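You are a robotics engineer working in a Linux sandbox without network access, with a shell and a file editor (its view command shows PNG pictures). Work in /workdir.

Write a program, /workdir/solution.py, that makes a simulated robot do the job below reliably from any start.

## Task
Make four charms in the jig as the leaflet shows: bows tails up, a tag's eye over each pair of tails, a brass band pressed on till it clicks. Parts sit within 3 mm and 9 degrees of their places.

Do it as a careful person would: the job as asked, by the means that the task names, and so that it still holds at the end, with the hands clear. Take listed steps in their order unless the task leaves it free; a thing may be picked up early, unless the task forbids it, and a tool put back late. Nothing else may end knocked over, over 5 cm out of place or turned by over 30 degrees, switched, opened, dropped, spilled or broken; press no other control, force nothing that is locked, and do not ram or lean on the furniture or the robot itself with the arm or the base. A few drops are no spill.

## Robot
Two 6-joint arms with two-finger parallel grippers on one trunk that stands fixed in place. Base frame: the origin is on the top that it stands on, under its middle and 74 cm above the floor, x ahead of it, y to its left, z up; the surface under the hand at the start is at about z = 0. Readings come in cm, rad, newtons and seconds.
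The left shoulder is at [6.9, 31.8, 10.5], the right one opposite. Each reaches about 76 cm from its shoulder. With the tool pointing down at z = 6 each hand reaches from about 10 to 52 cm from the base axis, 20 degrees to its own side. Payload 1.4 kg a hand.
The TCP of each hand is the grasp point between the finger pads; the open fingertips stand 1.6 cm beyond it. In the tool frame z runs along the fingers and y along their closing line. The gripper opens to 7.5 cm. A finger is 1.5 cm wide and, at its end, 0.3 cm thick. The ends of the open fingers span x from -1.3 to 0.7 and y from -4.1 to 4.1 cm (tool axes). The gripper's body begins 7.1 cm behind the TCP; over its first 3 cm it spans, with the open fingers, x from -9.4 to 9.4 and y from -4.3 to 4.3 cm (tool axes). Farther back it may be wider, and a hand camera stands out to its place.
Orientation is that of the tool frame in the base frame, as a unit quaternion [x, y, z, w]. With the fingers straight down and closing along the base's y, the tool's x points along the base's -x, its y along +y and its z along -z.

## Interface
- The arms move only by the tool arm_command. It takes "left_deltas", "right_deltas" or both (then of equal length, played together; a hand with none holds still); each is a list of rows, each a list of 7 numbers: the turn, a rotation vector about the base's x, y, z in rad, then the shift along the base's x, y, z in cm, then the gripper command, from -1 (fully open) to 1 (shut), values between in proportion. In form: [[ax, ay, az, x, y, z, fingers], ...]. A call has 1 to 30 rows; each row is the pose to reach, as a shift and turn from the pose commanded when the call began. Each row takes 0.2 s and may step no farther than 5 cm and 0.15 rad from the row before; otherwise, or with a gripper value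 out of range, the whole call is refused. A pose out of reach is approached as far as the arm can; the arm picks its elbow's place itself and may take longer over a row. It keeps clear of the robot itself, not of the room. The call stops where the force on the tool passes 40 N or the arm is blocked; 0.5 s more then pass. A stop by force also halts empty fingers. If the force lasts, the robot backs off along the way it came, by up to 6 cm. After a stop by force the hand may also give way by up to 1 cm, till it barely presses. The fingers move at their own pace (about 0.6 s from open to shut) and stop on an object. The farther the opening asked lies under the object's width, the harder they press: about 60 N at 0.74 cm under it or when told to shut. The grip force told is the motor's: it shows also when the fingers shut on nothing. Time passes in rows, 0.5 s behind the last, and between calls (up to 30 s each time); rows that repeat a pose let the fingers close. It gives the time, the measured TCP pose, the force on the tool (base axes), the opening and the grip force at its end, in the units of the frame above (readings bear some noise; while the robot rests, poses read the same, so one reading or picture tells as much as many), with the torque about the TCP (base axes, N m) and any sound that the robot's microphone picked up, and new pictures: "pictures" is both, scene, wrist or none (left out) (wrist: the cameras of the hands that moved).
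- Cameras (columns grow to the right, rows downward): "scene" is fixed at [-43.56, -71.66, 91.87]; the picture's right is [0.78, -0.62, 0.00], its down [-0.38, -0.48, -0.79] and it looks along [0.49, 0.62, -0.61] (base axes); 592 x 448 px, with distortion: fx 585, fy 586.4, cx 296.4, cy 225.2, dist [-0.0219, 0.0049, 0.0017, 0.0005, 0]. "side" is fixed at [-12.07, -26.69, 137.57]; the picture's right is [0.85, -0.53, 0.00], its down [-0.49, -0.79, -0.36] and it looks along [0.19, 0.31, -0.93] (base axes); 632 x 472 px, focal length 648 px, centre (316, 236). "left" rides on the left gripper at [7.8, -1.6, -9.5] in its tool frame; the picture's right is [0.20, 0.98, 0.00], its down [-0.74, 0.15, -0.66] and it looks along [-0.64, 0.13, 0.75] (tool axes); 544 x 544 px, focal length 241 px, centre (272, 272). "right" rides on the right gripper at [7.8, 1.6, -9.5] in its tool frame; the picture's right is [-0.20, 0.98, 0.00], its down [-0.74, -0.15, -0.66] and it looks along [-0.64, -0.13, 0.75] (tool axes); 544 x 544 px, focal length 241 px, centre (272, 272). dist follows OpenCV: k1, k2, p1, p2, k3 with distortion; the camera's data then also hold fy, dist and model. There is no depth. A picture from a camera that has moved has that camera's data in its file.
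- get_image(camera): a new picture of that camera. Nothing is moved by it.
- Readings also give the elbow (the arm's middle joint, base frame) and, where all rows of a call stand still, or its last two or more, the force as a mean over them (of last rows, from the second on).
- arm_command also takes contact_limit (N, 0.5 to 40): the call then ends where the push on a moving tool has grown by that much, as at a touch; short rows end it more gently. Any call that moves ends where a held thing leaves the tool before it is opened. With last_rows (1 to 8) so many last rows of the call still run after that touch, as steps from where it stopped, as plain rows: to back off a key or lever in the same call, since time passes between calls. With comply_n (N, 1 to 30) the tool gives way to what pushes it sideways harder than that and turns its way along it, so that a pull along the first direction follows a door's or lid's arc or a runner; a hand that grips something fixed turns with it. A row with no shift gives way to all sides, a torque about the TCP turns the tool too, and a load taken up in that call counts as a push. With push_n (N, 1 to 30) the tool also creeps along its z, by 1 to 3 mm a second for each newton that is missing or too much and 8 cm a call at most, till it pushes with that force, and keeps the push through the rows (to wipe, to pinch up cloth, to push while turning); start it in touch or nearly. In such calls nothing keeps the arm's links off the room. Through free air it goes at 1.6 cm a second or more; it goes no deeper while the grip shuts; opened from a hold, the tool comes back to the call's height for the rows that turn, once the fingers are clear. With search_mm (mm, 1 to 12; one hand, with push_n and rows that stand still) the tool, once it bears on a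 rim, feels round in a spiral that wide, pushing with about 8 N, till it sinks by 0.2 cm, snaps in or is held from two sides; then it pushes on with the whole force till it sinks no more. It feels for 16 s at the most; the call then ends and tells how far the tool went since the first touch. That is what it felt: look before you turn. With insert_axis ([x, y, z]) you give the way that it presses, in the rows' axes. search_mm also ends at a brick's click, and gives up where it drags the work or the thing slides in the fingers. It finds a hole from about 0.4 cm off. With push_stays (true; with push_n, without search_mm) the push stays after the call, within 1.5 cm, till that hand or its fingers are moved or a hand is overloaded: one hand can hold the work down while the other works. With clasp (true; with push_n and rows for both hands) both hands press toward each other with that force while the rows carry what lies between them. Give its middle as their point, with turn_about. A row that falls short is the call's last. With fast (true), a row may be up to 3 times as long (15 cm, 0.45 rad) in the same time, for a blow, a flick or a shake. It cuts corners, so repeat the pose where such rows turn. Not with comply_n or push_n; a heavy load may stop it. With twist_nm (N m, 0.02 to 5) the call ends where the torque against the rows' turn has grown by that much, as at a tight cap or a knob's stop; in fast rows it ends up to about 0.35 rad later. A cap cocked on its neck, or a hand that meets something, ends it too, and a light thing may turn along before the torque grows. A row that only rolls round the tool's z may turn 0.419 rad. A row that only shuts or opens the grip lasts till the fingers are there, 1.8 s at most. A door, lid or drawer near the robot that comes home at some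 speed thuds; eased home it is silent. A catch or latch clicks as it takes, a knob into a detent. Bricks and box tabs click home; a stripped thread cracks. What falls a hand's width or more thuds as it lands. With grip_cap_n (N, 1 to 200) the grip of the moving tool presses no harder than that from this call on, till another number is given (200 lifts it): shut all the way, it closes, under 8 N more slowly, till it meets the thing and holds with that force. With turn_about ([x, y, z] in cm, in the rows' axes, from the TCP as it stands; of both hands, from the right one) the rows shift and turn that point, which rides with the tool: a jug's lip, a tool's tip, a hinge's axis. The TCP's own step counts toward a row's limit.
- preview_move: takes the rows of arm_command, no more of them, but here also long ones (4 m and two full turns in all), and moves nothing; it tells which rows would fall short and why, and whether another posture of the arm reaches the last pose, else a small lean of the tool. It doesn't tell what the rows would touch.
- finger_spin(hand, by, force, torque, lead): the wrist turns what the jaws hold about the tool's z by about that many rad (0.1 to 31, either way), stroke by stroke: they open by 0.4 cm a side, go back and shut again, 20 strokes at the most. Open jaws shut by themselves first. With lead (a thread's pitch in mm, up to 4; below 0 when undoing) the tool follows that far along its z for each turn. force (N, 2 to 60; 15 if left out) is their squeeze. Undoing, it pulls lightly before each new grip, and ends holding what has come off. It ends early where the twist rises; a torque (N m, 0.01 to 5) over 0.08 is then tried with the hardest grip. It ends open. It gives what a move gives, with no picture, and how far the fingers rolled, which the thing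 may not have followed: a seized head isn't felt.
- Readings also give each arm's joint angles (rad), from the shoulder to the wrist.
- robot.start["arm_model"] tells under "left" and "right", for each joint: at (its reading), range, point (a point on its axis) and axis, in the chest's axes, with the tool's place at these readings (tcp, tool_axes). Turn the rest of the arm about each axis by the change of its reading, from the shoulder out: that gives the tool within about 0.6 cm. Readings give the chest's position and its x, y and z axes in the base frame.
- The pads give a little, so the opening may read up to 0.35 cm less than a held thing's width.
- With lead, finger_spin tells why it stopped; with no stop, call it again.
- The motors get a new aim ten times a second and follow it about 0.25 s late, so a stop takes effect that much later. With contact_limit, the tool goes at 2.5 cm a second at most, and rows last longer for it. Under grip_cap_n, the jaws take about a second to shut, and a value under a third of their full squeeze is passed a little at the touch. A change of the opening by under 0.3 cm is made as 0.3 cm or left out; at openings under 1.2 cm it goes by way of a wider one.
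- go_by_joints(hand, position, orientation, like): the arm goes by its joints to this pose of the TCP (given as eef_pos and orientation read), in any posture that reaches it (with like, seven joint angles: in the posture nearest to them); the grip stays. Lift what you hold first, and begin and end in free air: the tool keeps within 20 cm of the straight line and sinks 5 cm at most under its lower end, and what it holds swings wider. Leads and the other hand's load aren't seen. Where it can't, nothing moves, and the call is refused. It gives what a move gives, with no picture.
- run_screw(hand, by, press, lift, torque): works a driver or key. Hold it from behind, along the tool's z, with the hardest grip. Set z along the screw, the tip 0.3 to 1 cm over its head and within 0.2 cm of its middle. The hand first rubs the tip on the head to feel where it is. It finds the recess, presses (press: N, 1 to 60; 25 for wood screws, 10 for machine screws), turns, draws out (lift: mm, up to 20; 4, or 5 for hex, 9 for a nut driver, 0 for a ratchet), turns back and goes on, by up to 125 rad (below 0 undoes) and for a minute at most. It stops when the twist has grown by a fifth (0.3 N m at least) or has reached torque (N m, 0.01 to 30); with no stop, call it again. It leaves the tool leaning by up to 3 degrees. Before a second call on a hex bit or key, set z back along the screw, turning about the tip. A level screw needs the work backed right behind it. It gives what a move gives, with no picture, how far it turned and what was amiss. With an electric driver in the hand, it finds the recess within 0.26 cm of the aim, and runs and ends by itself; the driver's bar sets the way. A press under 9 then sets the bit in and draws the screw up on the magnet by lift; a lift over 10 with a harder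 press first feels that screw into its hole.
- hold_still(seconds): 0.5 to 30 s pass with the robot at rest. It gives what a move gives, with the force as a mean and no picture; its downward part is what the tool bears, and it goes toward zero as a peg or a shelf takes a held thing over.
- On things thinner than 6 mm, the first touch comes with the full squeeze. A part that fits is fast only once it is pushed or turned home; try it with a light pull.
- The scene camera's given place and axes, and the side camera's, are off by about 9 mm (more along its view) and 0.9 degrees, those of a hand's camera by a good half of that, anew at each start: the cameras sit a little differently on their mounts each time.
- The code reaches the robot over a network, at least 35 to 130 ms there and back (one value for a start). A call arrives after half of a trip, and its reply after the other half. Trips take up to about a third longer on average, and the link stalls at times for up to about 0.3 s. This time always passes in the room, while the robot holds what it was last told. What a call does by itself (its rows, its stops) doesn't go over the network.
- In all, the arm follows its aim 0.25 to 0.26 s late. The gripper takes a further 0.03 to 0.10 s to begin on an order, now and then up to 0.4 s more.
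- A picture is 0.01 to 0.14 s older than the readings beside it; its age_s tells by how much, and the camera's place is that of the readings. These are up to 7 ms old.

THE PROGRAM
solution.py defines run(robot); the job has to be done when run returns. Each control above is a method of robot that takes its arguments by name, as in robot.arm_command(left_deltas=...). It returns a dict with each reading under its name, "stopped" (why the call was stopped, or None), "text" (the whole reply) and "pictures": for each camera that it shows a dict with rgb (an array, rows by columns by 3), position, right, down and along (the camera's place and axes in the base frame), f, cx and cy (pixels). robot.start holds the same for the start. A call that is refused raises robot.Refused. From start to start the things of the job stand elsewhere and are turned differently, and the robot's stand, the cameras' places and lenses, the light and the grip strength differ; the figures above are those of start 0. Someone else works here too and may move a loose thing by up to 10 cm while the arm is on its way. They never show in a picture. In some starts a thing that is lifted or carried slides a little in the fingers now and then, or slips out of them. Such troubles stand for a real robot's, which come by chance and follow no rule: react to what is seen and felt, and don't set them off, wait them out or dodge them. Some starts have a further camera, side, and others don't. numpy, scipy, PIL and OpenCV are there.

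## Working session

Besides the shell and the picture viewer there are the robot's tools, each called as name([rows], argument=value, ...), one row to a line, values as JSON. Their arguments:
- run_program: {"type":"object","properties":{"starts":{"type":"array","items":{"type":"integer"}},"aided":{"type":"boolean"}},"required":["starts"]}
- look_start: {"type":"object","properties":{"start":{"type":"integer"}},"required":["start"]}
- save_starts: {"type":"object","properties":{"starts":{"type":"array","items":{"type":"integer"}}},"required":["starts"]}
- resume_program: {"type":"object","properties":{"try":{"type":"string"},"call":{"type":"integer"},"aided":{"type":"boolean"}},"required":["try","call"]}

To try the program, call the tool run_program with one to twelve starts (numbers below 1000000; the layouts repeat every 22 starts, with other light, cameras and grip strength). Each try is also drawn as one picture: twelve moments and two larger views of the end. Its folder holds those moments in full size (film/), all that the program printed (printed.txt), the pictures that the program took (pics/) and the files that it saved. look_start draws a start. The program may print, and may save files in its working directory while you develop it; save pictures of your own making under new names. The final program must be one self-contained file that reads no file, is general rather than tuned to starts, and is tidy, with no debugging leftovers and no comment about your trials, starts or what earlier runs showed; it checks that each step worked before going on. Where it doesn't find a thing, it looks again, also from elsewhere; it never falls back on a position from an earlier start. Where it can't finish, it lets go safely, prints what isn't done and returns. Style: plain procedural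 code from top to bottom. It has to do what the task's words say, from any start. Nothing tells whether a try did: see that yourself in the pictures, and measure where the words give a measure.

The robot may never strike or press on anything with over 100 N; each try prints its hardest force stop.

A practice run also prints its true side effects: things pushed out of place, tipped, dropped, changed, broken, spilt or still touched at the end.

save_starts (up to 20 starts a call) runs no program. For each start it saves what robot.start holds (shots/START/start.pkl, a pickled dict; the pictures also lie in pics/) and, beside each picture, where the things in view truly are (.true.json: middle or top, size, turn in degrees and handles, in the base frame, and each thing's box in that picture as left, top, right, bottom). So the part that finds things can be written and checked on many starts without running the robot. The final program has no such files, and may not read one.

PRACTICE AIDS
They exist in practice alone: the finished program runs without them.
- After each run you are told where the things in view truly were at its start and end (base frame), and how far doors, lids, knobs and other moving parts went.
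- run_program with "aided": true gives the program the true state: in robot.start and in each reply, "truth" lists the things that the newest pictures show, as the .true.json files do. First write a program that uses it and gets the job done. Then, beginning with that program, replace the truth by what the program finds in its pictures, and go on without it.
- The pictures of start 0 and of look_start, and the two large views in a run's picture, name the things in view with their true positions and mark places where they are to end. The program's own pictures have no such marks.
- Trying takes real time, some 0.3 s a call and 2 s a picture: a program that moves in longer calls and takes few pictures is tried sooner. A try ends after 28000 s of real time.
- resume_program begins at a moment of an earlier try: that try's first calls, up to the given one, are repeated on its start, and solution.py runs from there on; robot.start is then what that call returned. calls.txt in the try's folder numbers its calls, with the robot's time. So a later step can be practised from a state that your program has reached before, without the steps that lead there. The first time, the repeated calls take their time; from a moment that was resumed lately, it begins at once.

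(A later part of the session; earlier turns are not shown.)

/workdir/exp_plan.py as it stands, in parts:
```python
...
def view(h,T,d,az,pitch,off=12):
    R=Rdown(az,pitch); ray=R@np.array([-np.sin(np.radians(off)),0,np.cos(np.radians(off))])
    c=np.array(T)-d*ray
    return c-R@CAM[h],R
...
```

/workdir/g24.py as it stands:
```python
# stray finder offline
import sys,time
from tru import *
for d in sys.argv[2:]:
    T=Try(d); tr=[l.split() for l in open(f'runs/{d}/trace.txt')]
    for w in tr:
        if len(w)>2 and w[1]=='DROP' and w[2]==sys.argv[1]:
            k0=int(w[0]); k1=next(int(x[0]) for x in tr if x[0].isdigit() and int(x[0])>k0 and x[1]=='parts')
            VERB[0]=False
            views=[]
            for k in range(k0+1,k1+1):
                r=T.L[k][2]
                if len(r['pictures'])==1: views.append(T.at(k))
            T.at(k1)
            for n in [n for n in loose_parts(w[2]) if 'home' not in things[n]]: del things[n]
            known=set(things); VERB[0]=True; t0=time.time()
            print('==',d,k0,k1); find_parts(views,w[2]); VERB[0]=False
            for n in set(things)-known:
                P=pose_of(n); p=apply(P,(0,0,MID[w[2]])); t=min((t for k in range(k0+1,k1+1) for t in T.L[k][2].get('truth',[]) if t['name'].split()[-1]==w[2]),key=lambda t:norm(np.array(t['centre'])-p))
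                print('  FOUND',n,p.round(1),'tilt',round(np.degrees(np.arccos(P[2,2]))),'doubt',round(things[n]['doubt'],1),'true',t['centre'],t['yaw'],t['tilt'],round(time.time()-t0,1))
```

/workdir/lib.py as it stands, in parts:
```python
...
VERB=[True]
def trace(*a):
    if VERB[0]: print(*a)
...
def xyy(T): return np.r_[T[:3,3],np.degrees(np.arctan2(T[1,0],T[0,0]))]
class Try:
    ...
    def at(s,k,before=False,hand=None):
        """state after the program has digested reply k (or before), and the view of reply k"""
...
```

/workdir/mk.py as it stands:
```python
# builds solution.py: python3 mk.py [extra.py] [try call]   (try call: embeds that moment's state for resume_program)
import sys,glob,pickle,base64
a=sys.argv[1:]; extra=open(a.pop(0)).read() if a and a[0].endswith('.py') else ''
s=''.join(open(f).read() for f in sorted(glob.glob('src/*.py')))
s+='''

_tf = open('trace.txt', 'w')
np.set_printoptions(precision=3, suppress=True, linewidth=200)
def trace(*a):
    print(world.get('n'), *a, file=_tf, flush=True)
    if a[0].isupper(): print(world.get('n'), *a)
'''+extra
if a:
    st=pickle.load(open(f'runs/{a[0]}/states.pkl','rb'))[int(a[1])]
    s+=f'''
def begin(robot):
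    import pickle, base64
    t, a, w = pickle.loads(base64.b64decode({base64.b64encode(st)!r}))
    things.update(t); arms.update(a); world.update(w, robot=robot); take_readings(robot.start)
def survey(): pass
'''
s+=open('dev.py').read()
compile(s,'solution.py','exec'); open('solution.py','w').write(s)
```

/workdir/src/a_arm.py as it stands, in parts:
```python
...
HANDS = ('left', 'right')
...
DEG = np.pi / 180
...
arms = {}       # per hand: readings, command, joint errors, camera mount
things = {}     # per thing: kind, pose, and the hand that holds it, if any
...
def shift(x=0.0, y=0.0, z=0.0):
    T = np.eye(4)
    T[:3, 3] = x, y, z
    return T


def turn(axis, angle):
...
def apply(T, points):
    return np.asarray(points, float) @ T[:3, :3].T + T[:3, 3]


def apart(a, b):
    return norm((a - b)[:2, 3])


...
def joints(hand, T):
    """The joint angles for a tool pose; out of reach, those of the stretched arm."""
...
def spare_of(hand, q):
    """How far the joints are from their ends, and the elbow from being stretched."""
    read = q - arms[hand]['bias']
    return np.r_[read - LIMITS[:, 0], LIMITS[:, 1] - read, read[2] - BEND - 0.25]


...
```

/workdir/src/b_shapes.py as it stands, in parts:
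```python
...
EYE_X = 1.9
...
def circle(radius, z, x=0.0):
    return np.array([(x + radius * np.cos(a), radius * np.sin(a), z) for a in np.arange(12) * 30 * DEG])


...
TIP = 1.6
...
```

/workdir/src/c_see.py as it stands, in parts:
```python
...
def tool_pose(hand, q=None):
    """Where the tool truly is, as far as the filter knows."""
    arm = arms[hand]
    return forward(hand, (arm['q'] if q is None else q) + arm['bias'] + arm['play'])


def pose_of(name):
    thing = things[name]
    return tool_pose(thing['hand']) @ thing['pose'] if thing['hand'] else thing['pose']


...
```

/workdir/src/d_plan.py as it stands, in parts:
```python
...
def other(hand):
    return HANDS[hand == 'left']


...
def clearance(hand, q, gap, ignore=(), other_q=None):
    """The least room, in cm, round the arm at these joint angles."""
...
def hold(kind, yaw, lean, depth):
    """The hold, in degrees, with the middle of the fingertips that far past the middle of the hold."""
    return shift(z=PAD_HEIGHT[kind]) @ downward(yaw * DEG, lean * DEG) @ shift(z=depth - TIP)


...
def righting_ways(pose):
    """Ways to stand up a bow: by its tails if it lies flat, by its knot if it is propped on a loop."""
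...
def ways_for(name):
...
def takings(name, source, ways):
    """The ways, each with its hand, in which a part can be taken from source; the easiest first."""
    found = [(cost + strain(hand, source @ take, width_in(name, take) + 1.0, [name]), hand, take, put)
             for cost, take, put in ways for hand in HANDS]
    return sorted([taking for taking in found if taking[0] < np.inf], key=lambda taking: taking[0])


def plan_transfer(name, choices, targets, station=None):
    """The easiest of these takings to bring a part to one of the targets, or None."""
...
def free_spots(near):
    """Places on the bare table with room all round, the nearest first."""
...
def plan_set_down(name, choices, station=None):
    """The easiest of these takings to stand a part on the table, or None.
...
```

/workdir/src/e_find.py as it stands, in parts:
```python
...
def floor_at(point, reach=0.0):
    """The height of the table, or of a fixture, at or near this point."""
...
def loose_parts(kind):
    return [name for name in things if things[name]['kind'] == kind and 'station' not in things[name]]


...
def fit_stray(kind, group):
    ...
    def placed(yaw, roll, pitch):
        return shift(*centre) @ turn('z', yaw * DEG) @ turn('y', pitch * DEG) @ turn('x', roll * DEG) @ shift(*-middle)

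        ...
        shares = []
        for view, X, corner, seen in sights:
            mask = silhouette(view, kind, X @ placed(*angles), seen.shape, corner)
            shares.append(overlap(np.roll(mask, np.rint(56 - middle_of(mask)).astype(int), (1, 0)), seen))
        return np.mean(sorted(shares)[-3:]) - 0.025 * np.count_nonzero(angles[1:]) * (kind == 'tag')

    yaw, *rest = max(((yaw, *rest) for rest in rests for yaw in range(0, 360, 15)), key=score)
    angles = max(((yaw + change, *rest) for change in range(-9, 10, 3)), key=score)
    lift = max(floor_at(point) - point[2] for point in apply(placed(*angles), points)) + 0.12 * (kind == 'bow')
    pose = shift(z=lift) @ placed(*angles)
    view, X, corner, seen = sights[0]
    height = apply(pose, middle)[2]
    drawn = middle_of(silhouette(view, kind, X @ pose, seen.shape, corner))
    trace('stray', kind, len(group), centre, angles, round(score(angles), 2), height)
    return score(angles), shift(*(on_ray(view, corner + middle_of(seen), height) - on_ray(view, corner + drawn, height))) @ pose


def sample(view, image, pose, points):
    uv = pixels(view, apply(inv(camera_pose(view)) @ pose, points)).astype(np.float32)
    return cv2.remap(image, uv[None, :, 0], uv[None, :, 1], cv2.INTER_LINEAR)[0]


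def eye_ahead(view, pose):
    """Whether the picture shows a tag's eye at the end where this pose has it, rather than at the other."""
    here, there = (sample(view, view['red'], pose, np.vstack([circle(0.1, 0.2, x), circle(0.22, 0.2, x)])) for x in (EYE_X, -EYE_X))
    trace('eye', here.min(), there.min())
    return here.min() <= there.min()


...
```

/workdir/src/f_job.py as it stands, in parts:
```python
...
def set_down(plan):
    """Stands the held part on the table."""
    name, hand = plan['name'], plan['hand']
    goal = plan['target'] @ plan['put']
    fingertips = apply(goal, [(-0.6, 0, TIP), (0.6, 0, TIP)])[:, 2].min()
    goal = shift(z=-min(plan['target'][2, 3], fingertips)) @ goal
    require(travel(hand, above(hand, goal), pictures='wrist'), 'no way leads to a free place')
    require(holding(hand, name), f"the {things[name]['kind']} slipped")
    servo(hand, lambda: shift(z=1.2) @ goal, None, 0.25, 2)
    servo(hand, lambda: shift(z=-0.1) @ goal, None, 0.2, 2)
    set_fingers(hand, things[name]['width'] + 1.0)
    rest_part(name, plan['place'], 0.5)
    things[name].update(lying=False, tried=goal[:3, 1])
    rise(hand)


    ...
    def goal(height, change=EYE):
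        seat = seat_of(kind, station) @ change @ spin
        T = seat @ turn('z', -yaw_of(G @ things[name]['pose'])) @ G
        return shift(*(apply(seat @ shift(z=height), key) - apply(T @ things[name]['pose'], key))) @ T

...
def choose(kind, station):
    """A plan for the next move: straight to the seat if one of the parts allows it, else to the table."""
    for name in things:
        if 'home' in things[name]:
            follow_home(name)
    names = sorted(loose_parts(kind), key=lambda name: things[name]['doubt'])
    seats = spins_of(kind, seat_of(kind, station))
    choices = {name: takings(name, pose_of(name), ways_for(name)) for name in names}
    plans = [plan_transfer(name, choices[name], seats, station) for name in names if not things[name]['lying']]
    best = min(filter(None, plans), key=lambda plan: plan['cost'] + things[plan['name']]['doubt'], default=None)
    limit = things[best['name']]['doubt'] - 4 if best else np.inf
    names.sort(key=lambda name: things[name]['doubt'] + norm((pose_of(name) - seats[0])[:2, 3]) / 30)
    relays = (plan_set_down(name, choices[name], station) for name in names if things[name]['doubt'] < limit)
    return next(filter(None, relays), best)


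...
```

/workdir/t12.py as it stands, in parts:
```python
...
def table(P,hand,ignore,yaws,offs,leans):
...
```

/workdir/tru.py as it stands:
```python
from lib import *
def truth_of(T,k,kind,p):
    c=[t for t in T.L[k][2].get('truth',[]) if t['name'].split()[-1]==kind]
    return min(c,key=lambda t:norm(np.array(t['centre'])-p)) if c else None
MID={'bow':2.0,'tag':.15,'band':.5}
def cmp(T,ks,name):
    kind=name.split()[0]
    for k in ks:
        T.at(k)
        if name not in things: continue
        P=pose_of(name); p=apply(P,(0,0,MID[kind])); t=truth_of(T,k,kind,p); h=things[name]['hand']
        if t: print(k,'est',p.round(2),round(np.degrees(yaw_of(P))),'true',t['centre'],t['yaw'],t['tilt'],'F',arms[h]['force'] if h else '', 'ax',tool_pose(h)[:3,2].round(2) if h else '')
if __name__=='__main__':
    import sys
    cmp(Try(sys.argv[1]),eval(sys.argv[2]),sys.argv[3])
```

View /workdir/v/a.png

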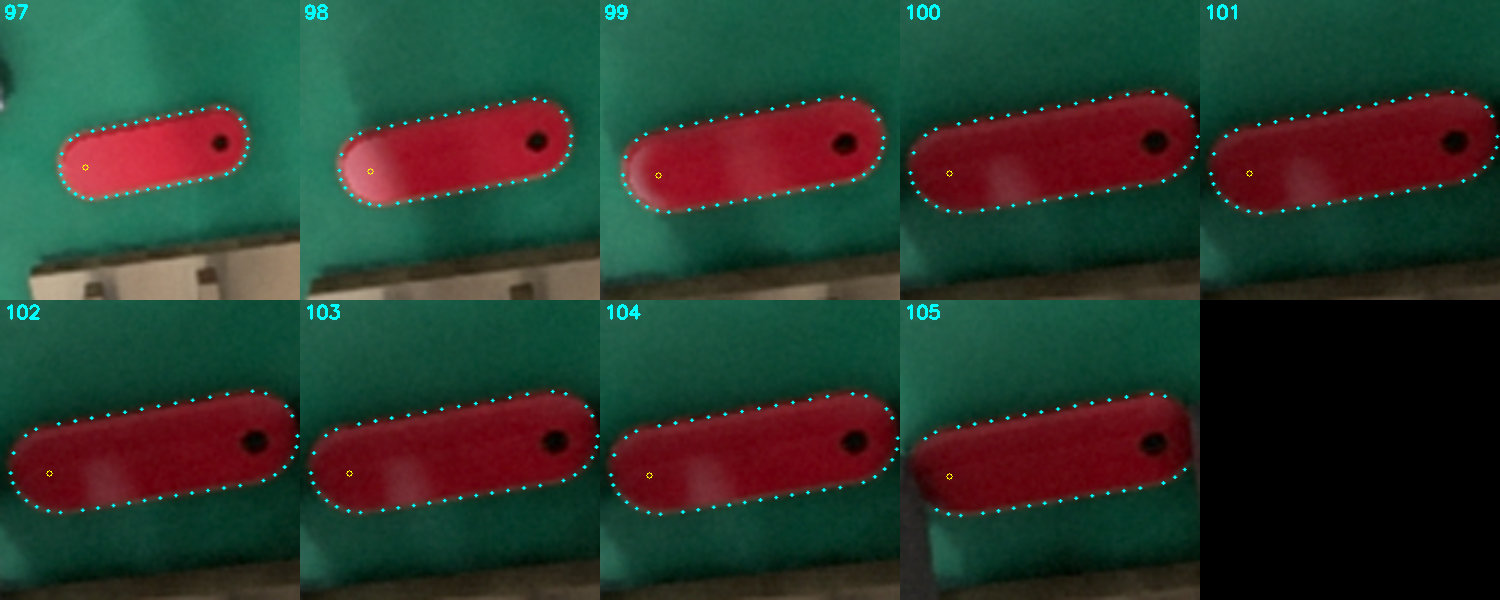

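```bash
cd /workdir; cat > g28.py <<'EOF'
from tru import *
import glob,os
VERB[0]=False
def dark(view,pose,x):
    R=view['rgb'][...,0]
    disc=np.vstack([circle(r,0.25,x) for r in (0.05,0.15,0.28)])
    return sample(view,R,pose,disc).min()/(np.median(sample(view,R,pose,circle(0.5,0.3,x)))+1)
n=bad_old=bad_new=0; worst=[]
for d in sorted(glob.glob('runs/02[012]_start*')):
    d=os.path.basename(d); T=Try(d)
    for line in open(f'runs/{d}/trace.txt'):
        w=line.split()
        if len(w)>1 and w[1]=='eye':
            k=int(w[0]); v=T.at(k)
            if v is None: continue
            c=[m for m in loose_parts('tag') if 'home' not in things[m]]
            if not c: continue
            m=min(c,key=lambda m:apart(pose_of(m),tool_pose(v['hand']))); P=pose_of(m); t=truth_of(T,k,'tag',P[:3,3])
            if not t: continue
            right=np.cos(np.radians(xyy(P)[3]-t['yaw']))>0
            a,b=dark(v,P,EYE_X),dark(v,P,-EYE_X)
            print(d,k,'old ok' if right else 'OLD WRONG','new ok' if (a<b)==right else 'NEW WRONG',round(a,2),round(b,2),t['centre'],t['tilt'])
EOF
python3 g28.py | head -50
cat > g29.py <<'EOF'
import sys,time
from tru import *
VERB[0]=False
for d,k,kind in (('022_start8',42,'bow'),('022_start9',40,'bow'),('022_start13',53,'bow'),('022_start1',41,'bow'),('022_start5',44,'bow'),('022_start8',90,'tag')):
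    T=Try(d); T.at(k)
    for n in loose_parts(kind):
        if 'home' in things[n]: continue
        W=ways_for(n); tk=takings(n,pose_of(n),W); t=truth_of(T,k,kind,pose_of(n)[:3,3])
        print(d,n,pose_of(n)[:3,3].round(1),pose_of(n)[:3,2].round(2),things[n]['lying'],round(things[n]['doubt'],1),'ways',len(W),'takings',len(tk), t and (t['centre'],t['tilt']))
        if kind=='bow':
          for c,take,put in W[::3]:
            P=pose_of(n)@take; o=[]
            for h in HANDS:
                q=joints(h,P); o.append((float(round(spare_of(h,q).min(),2)),float(round(clearance(h,q,1.4,[n],arms[other(h)]['parking']),2))))
            print('   ',P[:3,2].round(2),'tipz',apply(P,(0,0,TIP))[2].round(2),o)
        if tk:
            t0=time.time(); p=plan_set_down(n,tk,0); print('   relay',p and p['cost'],round(time.time()-t0,1))
EOF
python3 g29.py | cut -c1-200 | head -50
```

```text
021_start0 172 old ok new ok 0.52 0.96 [21.5, 1.6, 1.0] 0
021_start3 81 old ok new ok 0.32 0.99 [35.5, -16.7, 0.2] 180
021_start3 82 old ok new ok 0.17 0.98 [35.5, -16.7, 0.2] 180
021_start3 101 old ok new ok 0.22 0.99 [34.9, -5.0, 0.2] 180
021_start4 95 old ok new ok 0.38 1.01 [30.2, -31.5, 0.2] 0
021_start5 93 old ok new ok 0.16 0.99 [33.2, 8.0, 0.2] 180
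021_start6 83 old ok new ok 0.29 0.98 [30.4, -21.1, 0.7] 167
021_start6 85 old ok new ok 0.36 0.94 [30.4, -21.1, 0.7] 167
021_start7 89 old ok new ok 0.1 0.98 [32.1, -20.8, 0.2] 0
021_start7 90 old ok new ok 0.18 0.99 [32.1, -20.8, 0.2] 0
022_start1 89 old ok new ok 0.15 1.0 [27.5, -0.9, 0.7] 14
022_start1 91 old ok new ok 0.19 0.96 [27.5, -0.9, 0.7] 14
022_start1 92 old ok new ok 0.1 0.98 [27.5, -0.9, 0.7] 14
022_start1 108 old ok new ok 0.22 0.97 [33.3, 5.0, 0.2] 0
022_start10 90 old ok new ok 0.42 0.99 [32.0, 29.6, 0.2] 0
022_start10 108 old ok new ok 0.07 0.98 [24.3, 32.8, 0.2] 0
022_start12 97 OLD WRONG new ok 1.0 0.16 [32.2, -32.7, 0.2] 0
022_start13 102 old ok new ok 0.45 0.92 [31.7, 22.9, 0.2] 0
022_start2 107 old ok new ok 0.15 0.99 [31.8, 15.1, 0.2] 0
022_start5 103 old ok new ok 0.43 0.96 [40.2, 6.3, 0.2] 0
022_start5 105 OLD WRONG new ok 0.97 0.33 [40.2, 6.3, 0.2] 0
022_start5 107 old ok new ok 0.32 0.96 [40.2, 6.3, 0.2] 0
022_start5 108 old ok new ok 0.16 0.94 [40.2, 6.3, 0.2] 0
022_start8 91 old ok new ok 0.66 0.97 [24.1, 15.7, 1.0] 180
022_start9 88 old ok new ok 0.37 0.92 [21.7, 5.1, 1.9] 0
022_start9 105 old ok new ok 0.32 0.99 [27.5, 10.6, 0.2] 0
022_start8 bow 17 [24.6 32.5  1.9] [-0.21  0.98  0.  ] True -6.1 ways 12 takings 0 ([25.1, 34.4, 0.4], 90)
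    [ 0.13 -0.59 -0.8 ] tipz 1.88 [(0.43, -0.48), (-0.49, -2.01)]
    [ 0.11 -0.53 -0.84] tipz 1.88 [(0.46, -0.48), (-0.43, -2.37)]
    [ 0.13 -0.59 -0.8 ] tipz 1.88 [(-0.07, 0.29), (-0.65, -3.37)]
    [ 0.11 -0.53 -0.84] tipz 1.88 [(0.01, 0.3), (-0.63, -3.4)]
022_start9 bow 17 [24.9 28.1  0.4] [0.99 0.16 0.  ] True -5.8 ways 12 takings 0 ([27.1, 28.7, 0.4], 90)
    [-0.59 -0.09 -0.8 ] tipz 0.38 [(0.08, 0.08), (-0.34, -2.35)]
    [-0.54 -0.09 -0.84] tipz 0.38 [(0.14, 0.12), (-0.3, -2.57)]
    [-0.59 -0.09 -0.8 ] tipz 0.38 [(-0.93, 0.11), (-0.39, -3.35)]
    [-0.54 -0.09 -0.84] tipz 0.38 [(-0.92, 0.14), (-0.34, -3.32)]
022_start13 bow 17 [29.6 37.2  0.4] [ 0.97 -0.26  0.  ] True -5.8 ways 12 takings 0 ([32.3, 37.1, 0.4], 90)
    [-0.58  0.16 -0.8 ] tipz 0.38 [(-0.01, -4.22), (-0.26, -2.71)]
    [-0.53  0.14 -0.84] tipz 0.38 [(0.06, -3.89), (-0.26, -2.96)]
    [-0.58  0.16 -0.8 ] tipz 0.38 [(-0.62, -0.74), (-0.26, -4.15)]
    [-0.53  0.14 -0.84] tipz 0.38 [(-0.59, -0.58), (-0.26, -4.22)]
022_start1 bow 17 [26.6 29.6  1.3] [0.74 0.67 0.  ] True -5.5 ways 12 takings 0 ([28.9, 31.1, 0.8], 102)
    [-0.45 -0.4  -0.8 ] tipz 1.29 [(0.13, -2.84), (-0.49, -2.22)]
    [-0.4  -0.36 -0.84] tipz 1.29 [(0.18, -3.22), (-0.44, -2.56)]
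    [-0.45 -0.4  -0.8 ] tipz 1.29 [(-0.59, 1.02), (-0.73, -3.48)]
    [-0.4  -0.36 -0.84] tipz 1.29 [(-0.55, 1.05), (-0.71, -3.5)]
022_start5 bow 17 [34.9 25.3  0.4] [ 0.03 -1.    0.  ] True -5.9 ways 12 takings 6 ([35.0, 23.6, 0.4], 90)
    [-0.02  0.6  -0.8 ] tipz 0.38 [(0.27, -0.01), (-0.45, 0.08)]
    [-0.02  0.54 -0.84] tipz 0.38 [(0.32, 0.12), (-0.44, 0.12)]
    [-0.02  0.6  -0.8 ] tipz 0.38 [(-0.17, 0.11), (0.31, 0.11)]
    [-0.02  0.54 -0.84] tipz 0.38 [(-0.11, 0.14), (0.03, 0.14)]
   relay 1.8525596795082224 1.4
022_start8 tag 18 [22.8 15.6  2.3] [0.12 0.21 0.97] True -5.9 ways 36 takings 15 ([24.1, 15.7, 1.0], 180)
   relay 1.5640856005227821 1.0
```

```bash
cd /workdir; python3 - <<'EOF'
def sub(f,a,b):
    s=open(f).read(); assert s.count(a)==1,(f,a,s.count(a)); open(f,'w').write(s.replace(a,b))
E='src/e_find.py'; F='src/f_job.py'; D='src/d_plan.py'
sub(E,"""    \"\"\"Whether the picture shows a tag's eye at the end where this pose has it, rather than at the other.\"\"\"
    here, there = (sample(view, view['red'], pose, np.vstack([circle(0.1, 0.2, x), circle(0.22, 0.2, x)])) for x in (EYE_X, -EYE_X))
    trace('eye', here.min(), there.min())
    return here.min() <= there.min()
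""","""    \"\"\"Whether the dark spot of a tag's eye is at the end where this pose has it, rather than at the other.\"\"\"
    shades = []
    for x in (EYE_X, -EYE_X):
        *eye, round_it = (sample(view, view['rgb'][..., 0], pose, circle(r, 0.27, x)) for r in (0.05, 0.15, 0.28, 0.5))
        shades.append(np.min(eye) / (np.median(round_it) + 1))
    trace('eye', shades)
    return shades[0] <= shades[1]
""")
sub(E,"""    lift = max(floor_at(point) - point[2] for point in apply(placed(*angles), points)) + 0.12 * (kind == 'bow')
    pose = shift(z=lift) @ placed(*angles)
""","""    lift = max(floor_at(0.6 * point + 0.4 * centre) - point[2] for point in apply(placed(*angles), points))
    pose = shift(z=lift + 0.12 * (kind == 'bow')) @ placed(*angles)
""")
open(D,'a').write('''

def plan_turn(name):
    """A plan to lay a flat bow, which can't be stood up where it is, at a place where it can; or None."""
    if things[name]['kind'] != 'bow' or pose_of(name)[2, 0] > -0.7:
        return None
    holds = [hold('bow', yaw, side * lean, 0.2) for yaw, side in ((0, 1), (180, -1)) for lean in (90, 78, 102)]
    choices = takings(name, pose_of(name), [(0, G, G) for G in holds])
    for spot in free_spots(pose_of(name)[:2, 3]) if choices else ():
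        for yaw in (180, 135, -135, 90, -90):
            place = shift(*spot, 0.4) @ turn('z', yaw * DEG) @ turn('y', 90 * DEG) @ shift(z=-1.5)
            plan = plan_transfer(name, choices, [place])
            if plan and min(takings(name, place, righting_ways(place)), key=cost_of, default=[np.inf])[0] < 3:
                return dict(plan, place=place)
    return None
'''.replace("if plan and min(takings(name, place, righting_ways(place)), key=cost_of, default=[np.inf])[0] < 3:","if plan and any(cost < 2.5 for cost, *_ in takings(name, place, righting_ways(place))):"))
sub(F,"""    relays = (plan_set_down(name, choices[name], station) for name in names if things[name]['doubt'] < limit)
""","""    relays = (plan_set_down(name, choices[name], station) or plan_turn(name) for name in names if things[name]['doubt'] < limit)
""")
sub(F,"""    things[name].update(lying=False, tried=goal[:3, 1])""","""    things[name].update(lying=plan['place'][2, 2] < 0.8, tried=goal[:3, 1])""")
sub(F,'''    """Stands the held part on the table."""''','''    """Puts the held part on the table."""''')
EOF
cat > g30.py <<'EOF'
import sys,time
from tru import *
VERB[0]=False
for d,k,kind in (('022_start8',42,'bow'),('022_start9',40,'bow'),('022_start13',53,'bow'),('022_start1',41,'bow'),('021_start0',40,'bow'),('021_start2',56,'bow'),('021_start3',34,'bow'),('021_start5',43,'bow')):
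    T=Try(d); T.at(k)
    for n in loose_parts(kind):
        if 'home' in things[n] or not things[n]['lying']: continue
        if d[:3]=='021' : things[n]['pose']=shift(z=.12)@things[n]['pose']
        if d=='022_start8': things[n]['pose']=shift(z=-1.5)@things[n]['pose']
        t0=time.time(); p=plan_turn(n)
        print(d,n,pose_of(n)[:3,3].round(1),pose_of(n)[:3,2].round(2),p and (round(p['cost'],2),p['hand'],p['place'][:3,3].round(1),p['place'][:3,2].round(1)),round(time.time()-t0,1))
        if p:
            things[n]['pose']=p['place']; t0=time.time(); q=plan_set_down(n,takings(n,pose_of(n),ways_for(n)),0); print('    then',q and round(q['cost'],2),round(time.time()-t0,1))
EOF
python3 g30.py | cut -c1-200 | head -30; python3 g24.py bow 022_start8 022_start9 022_start1 2>&1 | cut -c1-200 | head
```

```text
022_start8 bow 17 [24.6 32.5  0.4] [-0.21  0.98  0.  ] (np.float64(0.95), 'left', array([34. , 30. ,  0.4]), array([-1.,  0.,  0.])) 0.1
    then 1.89 0.9
022_start9 bow 17 [24.9 28.1  0.4] [0.99 0.16 0.  ] (np.float64(2.9), 'left', array([31.1, 31.4,  0.4]), array([-0.7,  0.7,  0. ])) 0.0
    then 2.45 0.9
022_start13 bow 17 [29.6 37.2  0.4] [ 0.97 -0.26  0.  ] (np.float64(1.66), 'left', array([26.1, 38.9,  0.4]), array([-0.7,  0.7,  0. ])) 0.1
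    then 1.52 1.0
022_start1 bow 17 [26.6 29.6  1.3] [0.74 0.67 0.  ] (np.float64(1.79), 'left', array([33.6, 26.1,  0.4]), array([-0.7, -0.7,  0. ])) 0.1
    then 2.0 0.9
021_start0 bow 17 [22.6 39.   2. ] [-0.05 -1.    0.  ] (np.float64(1.33), 'left', array([31.1, 43.9,  0.4]), array([-0.7,  0.7,  0. ])) 0.1
    then 1.9 2.3
021_start2 bow 17 [31.7 48.2  2. ] [0.98 0.21 0.  ] (np.float64(2.36), 'left', array([36.1, 41.4,  0.4]), array([-0.7,  0.7,  0. ])) 0.0
    then 1.92 2.0
021_start3 bow 17 [23.4 -1.7  1.2] [0.87 0.5  0.  ] (np.float64(1.01), 'left', array([29. ,  5. ,  0.4]), array([-1.,  0.,  0.])) 0.1
    then 2.55 3.4
021_start5 bow 17 [29.7 22.2  0.4] [ 0.93 -0.36  0.  ] (np.float64(3.07), 'left', array([38.6, 23.6,  0.4]), array([-0.7, -0.7,  0. ])) 0.1
    then 1.59 2.5
== 022_start8 23 42
parts bow [(array([24.8, 34.2,  0. ]), 6)]
stray bow 6 [25.194 33.766 -0.319] (102, 0, 90) 0.78 0.37980762113533156
stray tag 6 [25.194 33.766 -0.319] (12, 0, 0) 0.52 0.15000000000000005
  FOUND bow 18 [24.8 34.4  0.4] tilt 90 doubt -6.1 true [25.1, 34.4, 0.4] 13.0 90 0.2
== 022_start9 22 40
parts bow [(array([26.2, 28.2,  0. ]), 5), (array([55.1, 59.5,  0. ]), 1)]
stray bow 5 [26.104 28.207  0.212] (9, 0, 90) 0.75 0.3798076211353316
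stray tag 5 [26.104 28.207  0.212] (96, 0, 0) 0.56 0.15000000000000005
stray bow 1 [55.474 59.67   0.662] (129, 0, 0) 0.36 1.2166666666666677
```

```bash
cd /workdir; python3 mk.py x_drop.py
```

```text
(no output)
```

run_program(starts=[1,8,9,12,13,15], aided=true)

```text
start 1: the program ran to its end; ended at 294 s after 163 calls; force stops 0; side effects: none; picture: runs/023_start1/film.png
truly, at the start (base frame, cm): stiff-tailed bow middle [13.5, 44.7, 2.8], turned -74.0 degrees; blank tag middle [19.8, -11.0, 2.0], turned 17.0 degrees; stiff-tailed bow middle [15.4, 37.8, 2.8], turned -74.0 degrees; blank tag middle [21.1, -15.2, 2.0], turned 17.0 degrees; stiff-tailed bow middle [19.6, 46.5, 2.8], turned -74.0 degrees; blank tag middle [22.5, -19.4, 2.0], turned 17.0 degrees; stiff-tailed bow middle [21.6, 39.5, 2.8], turned -74.0 degrees; blank tag middle [23.8, -23.6, 2.0], turned 17.0 degrees; brass crimp band middle [39.2, -9.4, 0.5], turned -51.0 degrees; brass crimp band middle [34.7, 10.6, 0.5], turned 48.0 degrees; brass crimp band middle [33.3, 15.7, 0.5], turned -9.0 degrees; leaflet middle [52.3, 21.0, 13.3], turned -84.0 degrees; tag rest middle [24.7, -16.4, 0.9], turned -73.0 degrees; box of crimp bands middle [63.6, -29.0, 4.0], turned -96.0 degrees; bow holder middle [17.5, 42.1, 0.8], turned -74.0 degrees; red cord cone middle [63.6, 57.0, 8.4], turned -90.0 degrees
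truly, at the end (base frame, cm): stiff-tailed bow middle [13.5, 44.7, 2.8], turned -74.0 degrees; blank tag middle [25.0, 24.8, 2.8], turned 0.0 degrees; stiff-tailed bow middle [15.4, 37.8, 2.8], turned -74.0 degrees; blank tag middle [21.1, -15.2, 2.0], turned 17.0 degrees; stiff-tailed bow middle [19.6, 46.4, 2.8], turned -74.0 degrees; blank tag middle [22.5, -19.4, 2.0], turned 17.0 degrees; stiff-tailed bow middle [26.9, 24.8, 2.8], turned 90.0 degrees; blank tag middle [23.8, -23.6, 2.0], turned 17.0 degrees; bow holder middle [17.5, 42.1, 0.8], turned -74.0 degrees; tag rest middle [24.7, -16.4, 0.9], turned -73.0 degrees; tape measure middle [13.6, -87.2, 0.9], turned -90.0 degrees; dish middle [27.1, -86.0, 1.3], turned 0.0 degrees
39 DROP bow 4 [25.879 29.364 10.542]
39 TROUBLE bow 0 the arm was stopped
69 RELAY bow 19
104 DROP tag 5 [25.709 -0.706 12.253]
104 TROUBLE tag 0 the arm was stopped
123 REPLAN tag 20
132 RELAY tag 20
calls 164 real 984 cpu 36

start 8: the program ran to its end; ended at 246 s after 134 calls; force stops 0; side effects: none; picture: runs/023_start8/film.png
truly, at the start (base frame, cm): stiff-tailed bow middle [26.9, 47.4, 2.8], turned -116.0 degrees; blank tag middle [12.3, -5.7, 2.0], turned 3.0 degrees; stiff-tailed bow middle [23.8, 40.9, 2.8], turned -116.0 degrees; blank tag middle [12.6, -10.1, 2.0], turned 3.0 degrees; stiff-tailed bow middle [32.7, 44.7, 2.8], turned -116.0 degrees; blank tag middle [12.8, -14.5, 2.0], turned 3.0 degrees; stiff-tailed bow middle [29.6, 38.2, 2.8], turned -116.0 degrees; blank tag middle [13.0, -18.9, 2.0], turned 3.0 degrees; brass crimp band middle [35.7, 5.5, 0.5], turned 36.0 degrees; brass crimp band middle [35.3, 23.6, 0.5], turned -177.0 degrees; brass crimp band middle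 [33.2, -2.2, 0.5], turned -171.0 degrees; brass crimp band middle [36.0, -18.5, 0.5], turned 76.0 degrees; bow holder middle [28.2, 42.8, 0.8], turned -116.0 degrees; box of crimp bands middle [63.6, -29.0, 4.0], turned -96.0 degrees; leaflet middle [56.3, 7.4, 13.3], turned -104.0 degrees; tag rest middle [15.7, -12.1, 0.9], turned -87.0 degrees
truly, at the end (base frame, cm): stiff-tailed bow middle [26.9, 47.4, 2.8], turned -116.0 degrees; blank tag middle [25.0, 24.9, 2.8], turned -1.0 degrees; stiff-tailed bow middle [23.8, 40.9, 2.8], turned -116.0 degrees; blank tag middle [12.6, -10.1, 2.0], turned 3.0 degrees; stiff-tailed bow middle [26.9, 24.8, 2.8], turned -90.0 degrees; blank tag middle [12.8, -14.5, 2.0], turned 3.0 degrees; stiff-tailed bow middle [28.5, 29.3, 1.8], turned 87.0 degrees; blank tag middle [13.0, -18.9, 2.0], turned 3.0 degrees; brass crimp band middle [35.7, 5.5, 0.5], turned 36.0 degrees; brass crimp band middle [35.3, 23.6, 0.5], turned -177.0 degrees; brass crimp band middle [33.2, -2.2, 0.5], turned -171.0 degrees; brass crimp band middle [36.0, -18.5, 0.5], turned 76.0 degrees; bow holder middle [28.2, 42.8, 0.8], turned -116.0 degrees; tag rest middle [15.7, -12.1, 0.9], turned -87.0 degrees; tape measure middle [13.6, -87.2, 0.9], turned -90.0 degrees; dish middle [27.1, -86.0, 1.3], turned 0.0 degrees
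22 DROP bow 4 [29.045 33.144 10.805]
22 TROUBLE bow 0 the arm was stopped
43 GONE bow 17
44 TROUBLE bow 0 the bow is not where it was
91 DROP tag 5 [25.43  15.947 11.084]
91 TROUBLE tag 0 the arm was stopped
111 REPLAN tag 19
calls 135 real 814 cpu 28

start 9: the program ran to its end; ended at 372 s after 211 calls; force stops 0; side effects: none; picture: runs/023_start9/film.png
truly, at the start (base frame, cm): stiff-tailed bow middle [18.4, 44.8, 2.8], turned -56.0 degrees; blank tag middle [12.6, -8.6, 2.0], turned 3.0 degrees; stiff-tailed bow middle [22.4, 38.8, 2.8], turned -56.0 degrees; blank tag middle [12.8, -13.0, 2.0], turned 3.0 degrees; stiff-tailed bow middle [23.7, 48.3, 2.8], turned -56.0 degrees; blank tag middle [13.1, -17.4, 2.0], turned 3.0 degrees; stiff-tailed bow middle [27.7, 42.4, 2.8], turned -56.0 degrees; blank tag middle [13.3, -21.8, 2.0], turned 3.0 degrees; brass crimp band middle [5.1, -14.2, 0.5], turned 91.0 degrees; brass crimp band middle [11.8, 16.1, 0.5], turned 12.0 degrees; brass crimp band middle [29.4, 16.6, 0.5], turned -149.0 degrees; brass crimp band middle [36.5, -23.0, 0.5], turned 30.0 degrees; bow holder middle [23.0, 43.6, 0.8], turned -56.0 degrees; box of crimp bands middle [58.6, -29.0, 4.0], turned -96.0 degrees; leaflet middle [44.1, 2.7, 13.3], turned -97.0 degrees; tag rest middle [16.0, -15.0, 0.9], turned -87.0 degrees
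truly, at the end (base frame, cm): stiff-tailed bow middle [18.4, 44.8, 2.8], turned -56.0 degrees; blank tag middle [19.4, 3.1, 1.5], turned 52.0 degrees; stiff-tailed bow middle [22.4, 38.8, 2.8], turned -56.0 degrees; blank tag middle [20.0, 24.9, 2.8], turned 0.0 degrees; stiff-tailed bow middle [23.7, 48.3, 2.8], turned -56.0 degrees; blank tag middle [13.1, -17.4, 2.0], turned 3.0 degrees; stiff-tailed bow middle [21.9, 24.9, 2.8], turned -90.0 degrees; blank tag middle [13.3, -21.8, 2.0], turned 3.0 degrees; brass crimp band middle [5.1, -14.2, 0.5], turned 91.0 degrees; brass crimp band middle [11.8, 16.1, 0.5], turned 12.0 degrees; brass crimp band middle [29.4, 16.6, 0.5], turned -149.0 degrees; bow holder middle [23.0, 43.6, 0.8], turned -56.0 degrees; dish middle [22.1, -86.0, 1.3], turned 0.0 degrees; tape measure middle [8.6, -87.2, 0.9], turned -90.0 degrees; tag rest middle [16.0, -15.0, 0.9], turned -87.0 degrees
22 DROP bow 4 [24.773 27.962 10.846]
22 TROUBLE bow 0 the arm was stopped
54 BLOCKED bow 17 0.3 [-0.029 -0.029  0.763] 0.0 0.0
59 BLOCKED bow 17 0.3 [-0.122  0.03   0.74 ] 0.0 0.0
64 BLOCKED bow 17 0.3 [-0.013  0.023  0.758] 0.0 0.0
70 BLOCKED bow 17 0.3 [0.076 0.067 0.759] 0.0 0.0
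76 BLOCKED bow 17 0.3 [-0.021  0.046  0.744] 0.0 0.0
81 BLOCKED bow 17 0.3 [-0.142  0.043  0.739] 0.0 0.0
87 BLOCKED bow 17 0.3 [0.057 0.036 0.758] 0.0 0.0
88 TROUBLE bow 0 the bow does not go in
114 TROUBLE bow 0 the bow is not where it was
145 BLOCKED bow 18 0 [ 0.052 -0.022  0.539] 0.0 0.0
151 BLOCKED bow 18 0 [-0.053 -0.023  0.52 ] 0.0 0.0
172 DROP tag 5 [20.853  3.072 13.837]
172 TROUBLE tag 0 the arm was stopped
calls 212 real 1314 cpu 45

start 12: the program ran to its end; ended at 360 s after 228 calls; force stops 0; side effects: none; picture: runs/023_start12/film.png
truly, at the start (base frame, cm): stiff-tailed bow middle [11.3, 13.4, 2.8], turned -91.0 degrees; blank tag middle [30.5, -37.6, 2.0], turned -13.0 degrees; stiff-tailed bow middle [11.2, 6.2, 2.8], turned -91.0 degrees; blank tag middle [29.5, -41.9, 2.0], turned -13.0 degrees; stiff-tailed bow middle [17.7, 13.3, 2.8], turned -91.0 degrees; blank tag middle [28.6, -46.2, 2.0], turned -13.0 degrees; stiff-tailed bow middle [17.6, 6.1, 2.8], turned -91.0 degrees; blank tag middle [27.6, -50.4, 2.0], turned -13.0 degrees; brass crimp band middle [36.2, -6.6, 0.5], turned 168.0 degrees; brass crimp band middle [21.2, -62.8, 0.5], turned 169.0 degrees; brass crimp band middle [2.0, -53.0, 0.5], turned -68.0 degrees; tag rest middle [32.0, -44.7, 0.9], turned -103.0 degrees; leaflet middle [54.8, -11.9, 13.3], turned -90.0 degrees; red cord cone middle [63.6, 27.0, 8.4], turned -90.0 degrees; bow holder middle [14.4, 9.7, 0.8], turned -91.0 degrees; box of crimp bands middle [63.6, -59.0, 4.0], turned -96.0 degrees
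truly, at the end (base frame, cm): stiff-tailed bow middle [11.3, 13.4, 2.8], turned -91.0 degrees; blank tag middle [25.0, -5.1, 2.8], turned 0.0 degrees; stiff-tailed bow middle [11.2, 6.2, 2.8], turned -91.0 degrees; blank tag middle [29.5, -41.9, 2.0], turned -13.0 degrees; stiff-tailed bow middle [17.7, 13.3, 2.8], turned -91.0 degrees; blank tag middle [28.6, -46.2, 2.0], turned -13.0 degrees; stiff-tailed bow middle [26.9, -5.1, 2.8], turned 90.0 degrees; blank tag middle [27.6, -50.4, 2.0], turned -13.0 degrees; brass crimp band middle [21.2, -62.8, 0.5], turned 169.0 degrees; brass crimp band middle [2.0, -53.0, 0.5], turned -68.0 degrees; tag rest middle [32.0, -44.7, 0.9], turned -103.0 degrees; bow holder middle [14.4, 9.7, 0.8], turned -91.0 degrees; red cord cone middle [63.6, 27.0, 8.4], turned -90.0 degrees
17 RELAY band 11
33 DROP bow 4 [19.873  4.28  10.925]
33 TROUBLE bow 0 the arm was stopped
58 SLID 4.510597095862855 -0.75
62 BLOCKED bow 15 0.6 [-0.013 -0.042  0.568] 0.02 0.02
67 BLOCKED bow 15 0.6 [-0.054  0.028  0.556] 0.02 0.02
73 BLOCKED bow 15 0.6 [-0.005 -0.019  0.555] 0.02 0.02
77 BLOCKED bow 15 0.6 [0.061 0.019 0.571] 0.02 0.02
82 BLOCKED bow 15 0.6 [0.009 0.03  0.574] 0.02 0.02
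88 BLOCKED bow 15 0.3 [-0.152  0.051  0.835] 0.02 0.02
95 BLOCKED bow 15 0.6 [-0.005 -0.031  0.562] 0.02 0.02
96 TROUBLE bow 0 the bow does not go in
134 BLOCKED bow 15 0.3 [-0.001 -0.022  0.63 ] -0.0 -0.0
141 BLOCKED bow 15 0.3 [-0.064 -0.014  0.556] -0.0 -0.0
146 BLOCKED bow 15 0.3 [0.059 0.037 0.689] -0.0 -0.0
170 DROP tag 5 [ 29.049 -33.516  10.9  ]
170 TROUBLE tag 0 the arm was stopped
186 REPLAN tag 16
189 GONE tag 16
190 TROUBLE tag 0 the tag is not where it was
204 REPLAN tag 17
calls 229 real 1279 cpu 46

start 13: the program ran to its end; ended at 236 s after 134 calls; force stops 0; side effects: none; picture: runs/023_start13/film.png
truly, at the start (base frame, cm): stiff-tailed bow middle [30.3, 56.3, 2.8], turned -123.0 degrees; blank tag middle [12.8, -4.4, 2.0], turned -4.0 degrees; stiff-tailed bow middle [26.4, 50.2, 2.8], turned -123.0 degrees; blank tag middle [12.5, -8.8, 2.0], turned -4.0 degrees; stiff-tailed bow middle [35.7, 52.8, 2.8], turned -123.0 degrees; blank tag middle [12.2, -13.2, 2.0], turned -4.0 degrees; stiff-tailed bow middle [31.8, 46.7, 2.8], turned -123.0 degrees; blank tag middle [11.9, -17.6, 2.0], turned -4.0 degrees; brass crimp band middle [42.0, -12.3, 0.5], turned 44.0 degrees; bow holder middle [31.1, 51.5, 0.8], turned -123.0 degrees; box of crimp bands middle [63.6, -24.0, 4.0], turned -96.0 degrees; tag rest middle [15.3, -11.2, 0.9], turned -94.0 degrees; leaflet middle [55.4, 12.0, 13.3], turned -86.0 degrees; red cord cone middle [63.6, 62.0, 8.4], turned -90.0 degrees
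truly, at the end (base frame, cm): stiff-tailed bow middle [30.3, 56.3, 2.8], turned -123.0 degrees; blank tag middle [12.8, -4.4, 2.0], turned -4.0 degrees; stiff-tailed bow middle [26.4, 50.2, 2.8], turned -123.0 degrees; blank tag middle [25.0, 29.9, 2.8], turned 0.0 degrees; stiff-tailed bow middle [35.7, 52.8, 2.8], turned -123.0 degrees; blank tag middle [12.2, -13.2, 2.0], turned -4.0 degrees; stiff-tailed bow middle [26.9, 29.9, 2.8], turned -91.0 degrees; blank tag middle [11.9, -17.6, 2.0], turned -4.0 degrees; bow holder middle [31.1, 51.5, 0.8], turned -123.0 degrees; tape measure middle [13.6, -82.2, 0.9], turned -90.0 degrees; dish middle [27.1, -81.0, 1.3], turned 0.0 degrees
19 RELAY band 13
35 DROP bow 4 [29.658 36.998 10.835]
35 TROUBLE bow 0 the arm was stopped
79 DROP tag 6 [28.023 20.795 11.425]
79 TROUBLE tag 0 the arm was stopped
98 REPLAN tag 18
106 RELAY tag 18
calls 135 real 835 cpu 29

start 15: the program ran to its end; ended at 276 s after 163 calls; force stops 0; side effects: none; picture: runs/023_start15/film.png
truly, at the start (base frame, cm): stiff-tailed bow middle [11.8, 19.1, 2.8], turned -127.0 degrees; blank tag middle [22.2, -27.4, 2.0], turned -1.0 degrees; stiff-tailed bow middle [7.4, 13.4, 2.8], turned -127.0 degrees; blank tag middle [22.1, -31.8, 2.0], turned -1.0 degrees; stiff-tailed bow middle [16.9, 15.2, 2.8], turned -127.0 degrees; blank tag middle [22.0, -36.2, 2.0], turned -1.0 degrees; stiff-tailed bow middle [12.5, 9.5, 2.8], turned -127.0 degrees; blank tag middle [21.9, -40.6, 2.0], turned -1.0 degrees; brass crimp band middle [32.7, -14.3, 0.5], turned 95.0 degrees; brass crimp band middle [40.7, -39.1, 0.5], turned 13.0 degrees; brass crimp band middle [38.4, -26.0, 0.5], turned -61.0 degrees; brass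 crimp band middle [34.5, 2.0, 0.5], turned -2.0 degrees; tag rest middle [25.1, -34.1, 0.9], turned -91.0 degrees; red cord cone middle [63.6, 37.0, 8.4], turned -90.0 degrees; leaflet middle [58.1, -8.5, 13.3], turned -91.0 degrees; box of crimp bands middle [63.6, -49.0, 4.0], turned -96.0 degrees
truly, at the end (base frame, cm): stiff-tailed bow middle [11.8, 19.1, 2.8], turned -127.0 degrees; blank tag middle [22.2, -27.4, 2.0], turned -1.0 degrees; stiff-tailed bow middle [7.4, 13.4, 2.8], turned -127.0 degrees; blank tag middle [22.1, -31.8, 2.0], turned -1.0 degrees; stiff-tailed bow middle [26.9, 4.9, 2.8], turned -90.0 degrees; blank tag middle [22.0, -36.2, 2.0], turned -1.0 degrees; stiff-tailed bow middle [12.5, 9.5, 2.8], turned -127.0 degrees; blank tag middle [25.0, 4.9, 2.8], turned 0.0 degrees; brass crimp band middle [32.7, -14.3, 0.5], turned 95.0 degrees; brass crimp band middle [40.7, -39.1, 0.5], turned 13.0 degrees; brass crimp band middle [38.4, -26.0, 0.5], turned -61.0 degrees; brass crimp band middle [34.5, 2.0, 0.5], turned -2.0 degrees; tag rest middle [25.1, -34.1, 0.9], turned -91.0 degrees; bow holder middle [12.2, 14.3, 0.8], turned -127.0 degrees; red cord cone middle [63.6, 37.0, 8.4], turned -90.0 degrees
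22 DROP bow 3 [23.854  6.859 11.213]
22 TROUBLE bow 0 the arm was stopped
49 RELAY bow 17
68 RELAY bow 17
107 DROP tag 8 [ 33.083 -24.576  12.566]
107 TROUBLE tag 0 the arm was stopped
131 RELAY tag 18
calls 164 real 1011 cpu 33
```

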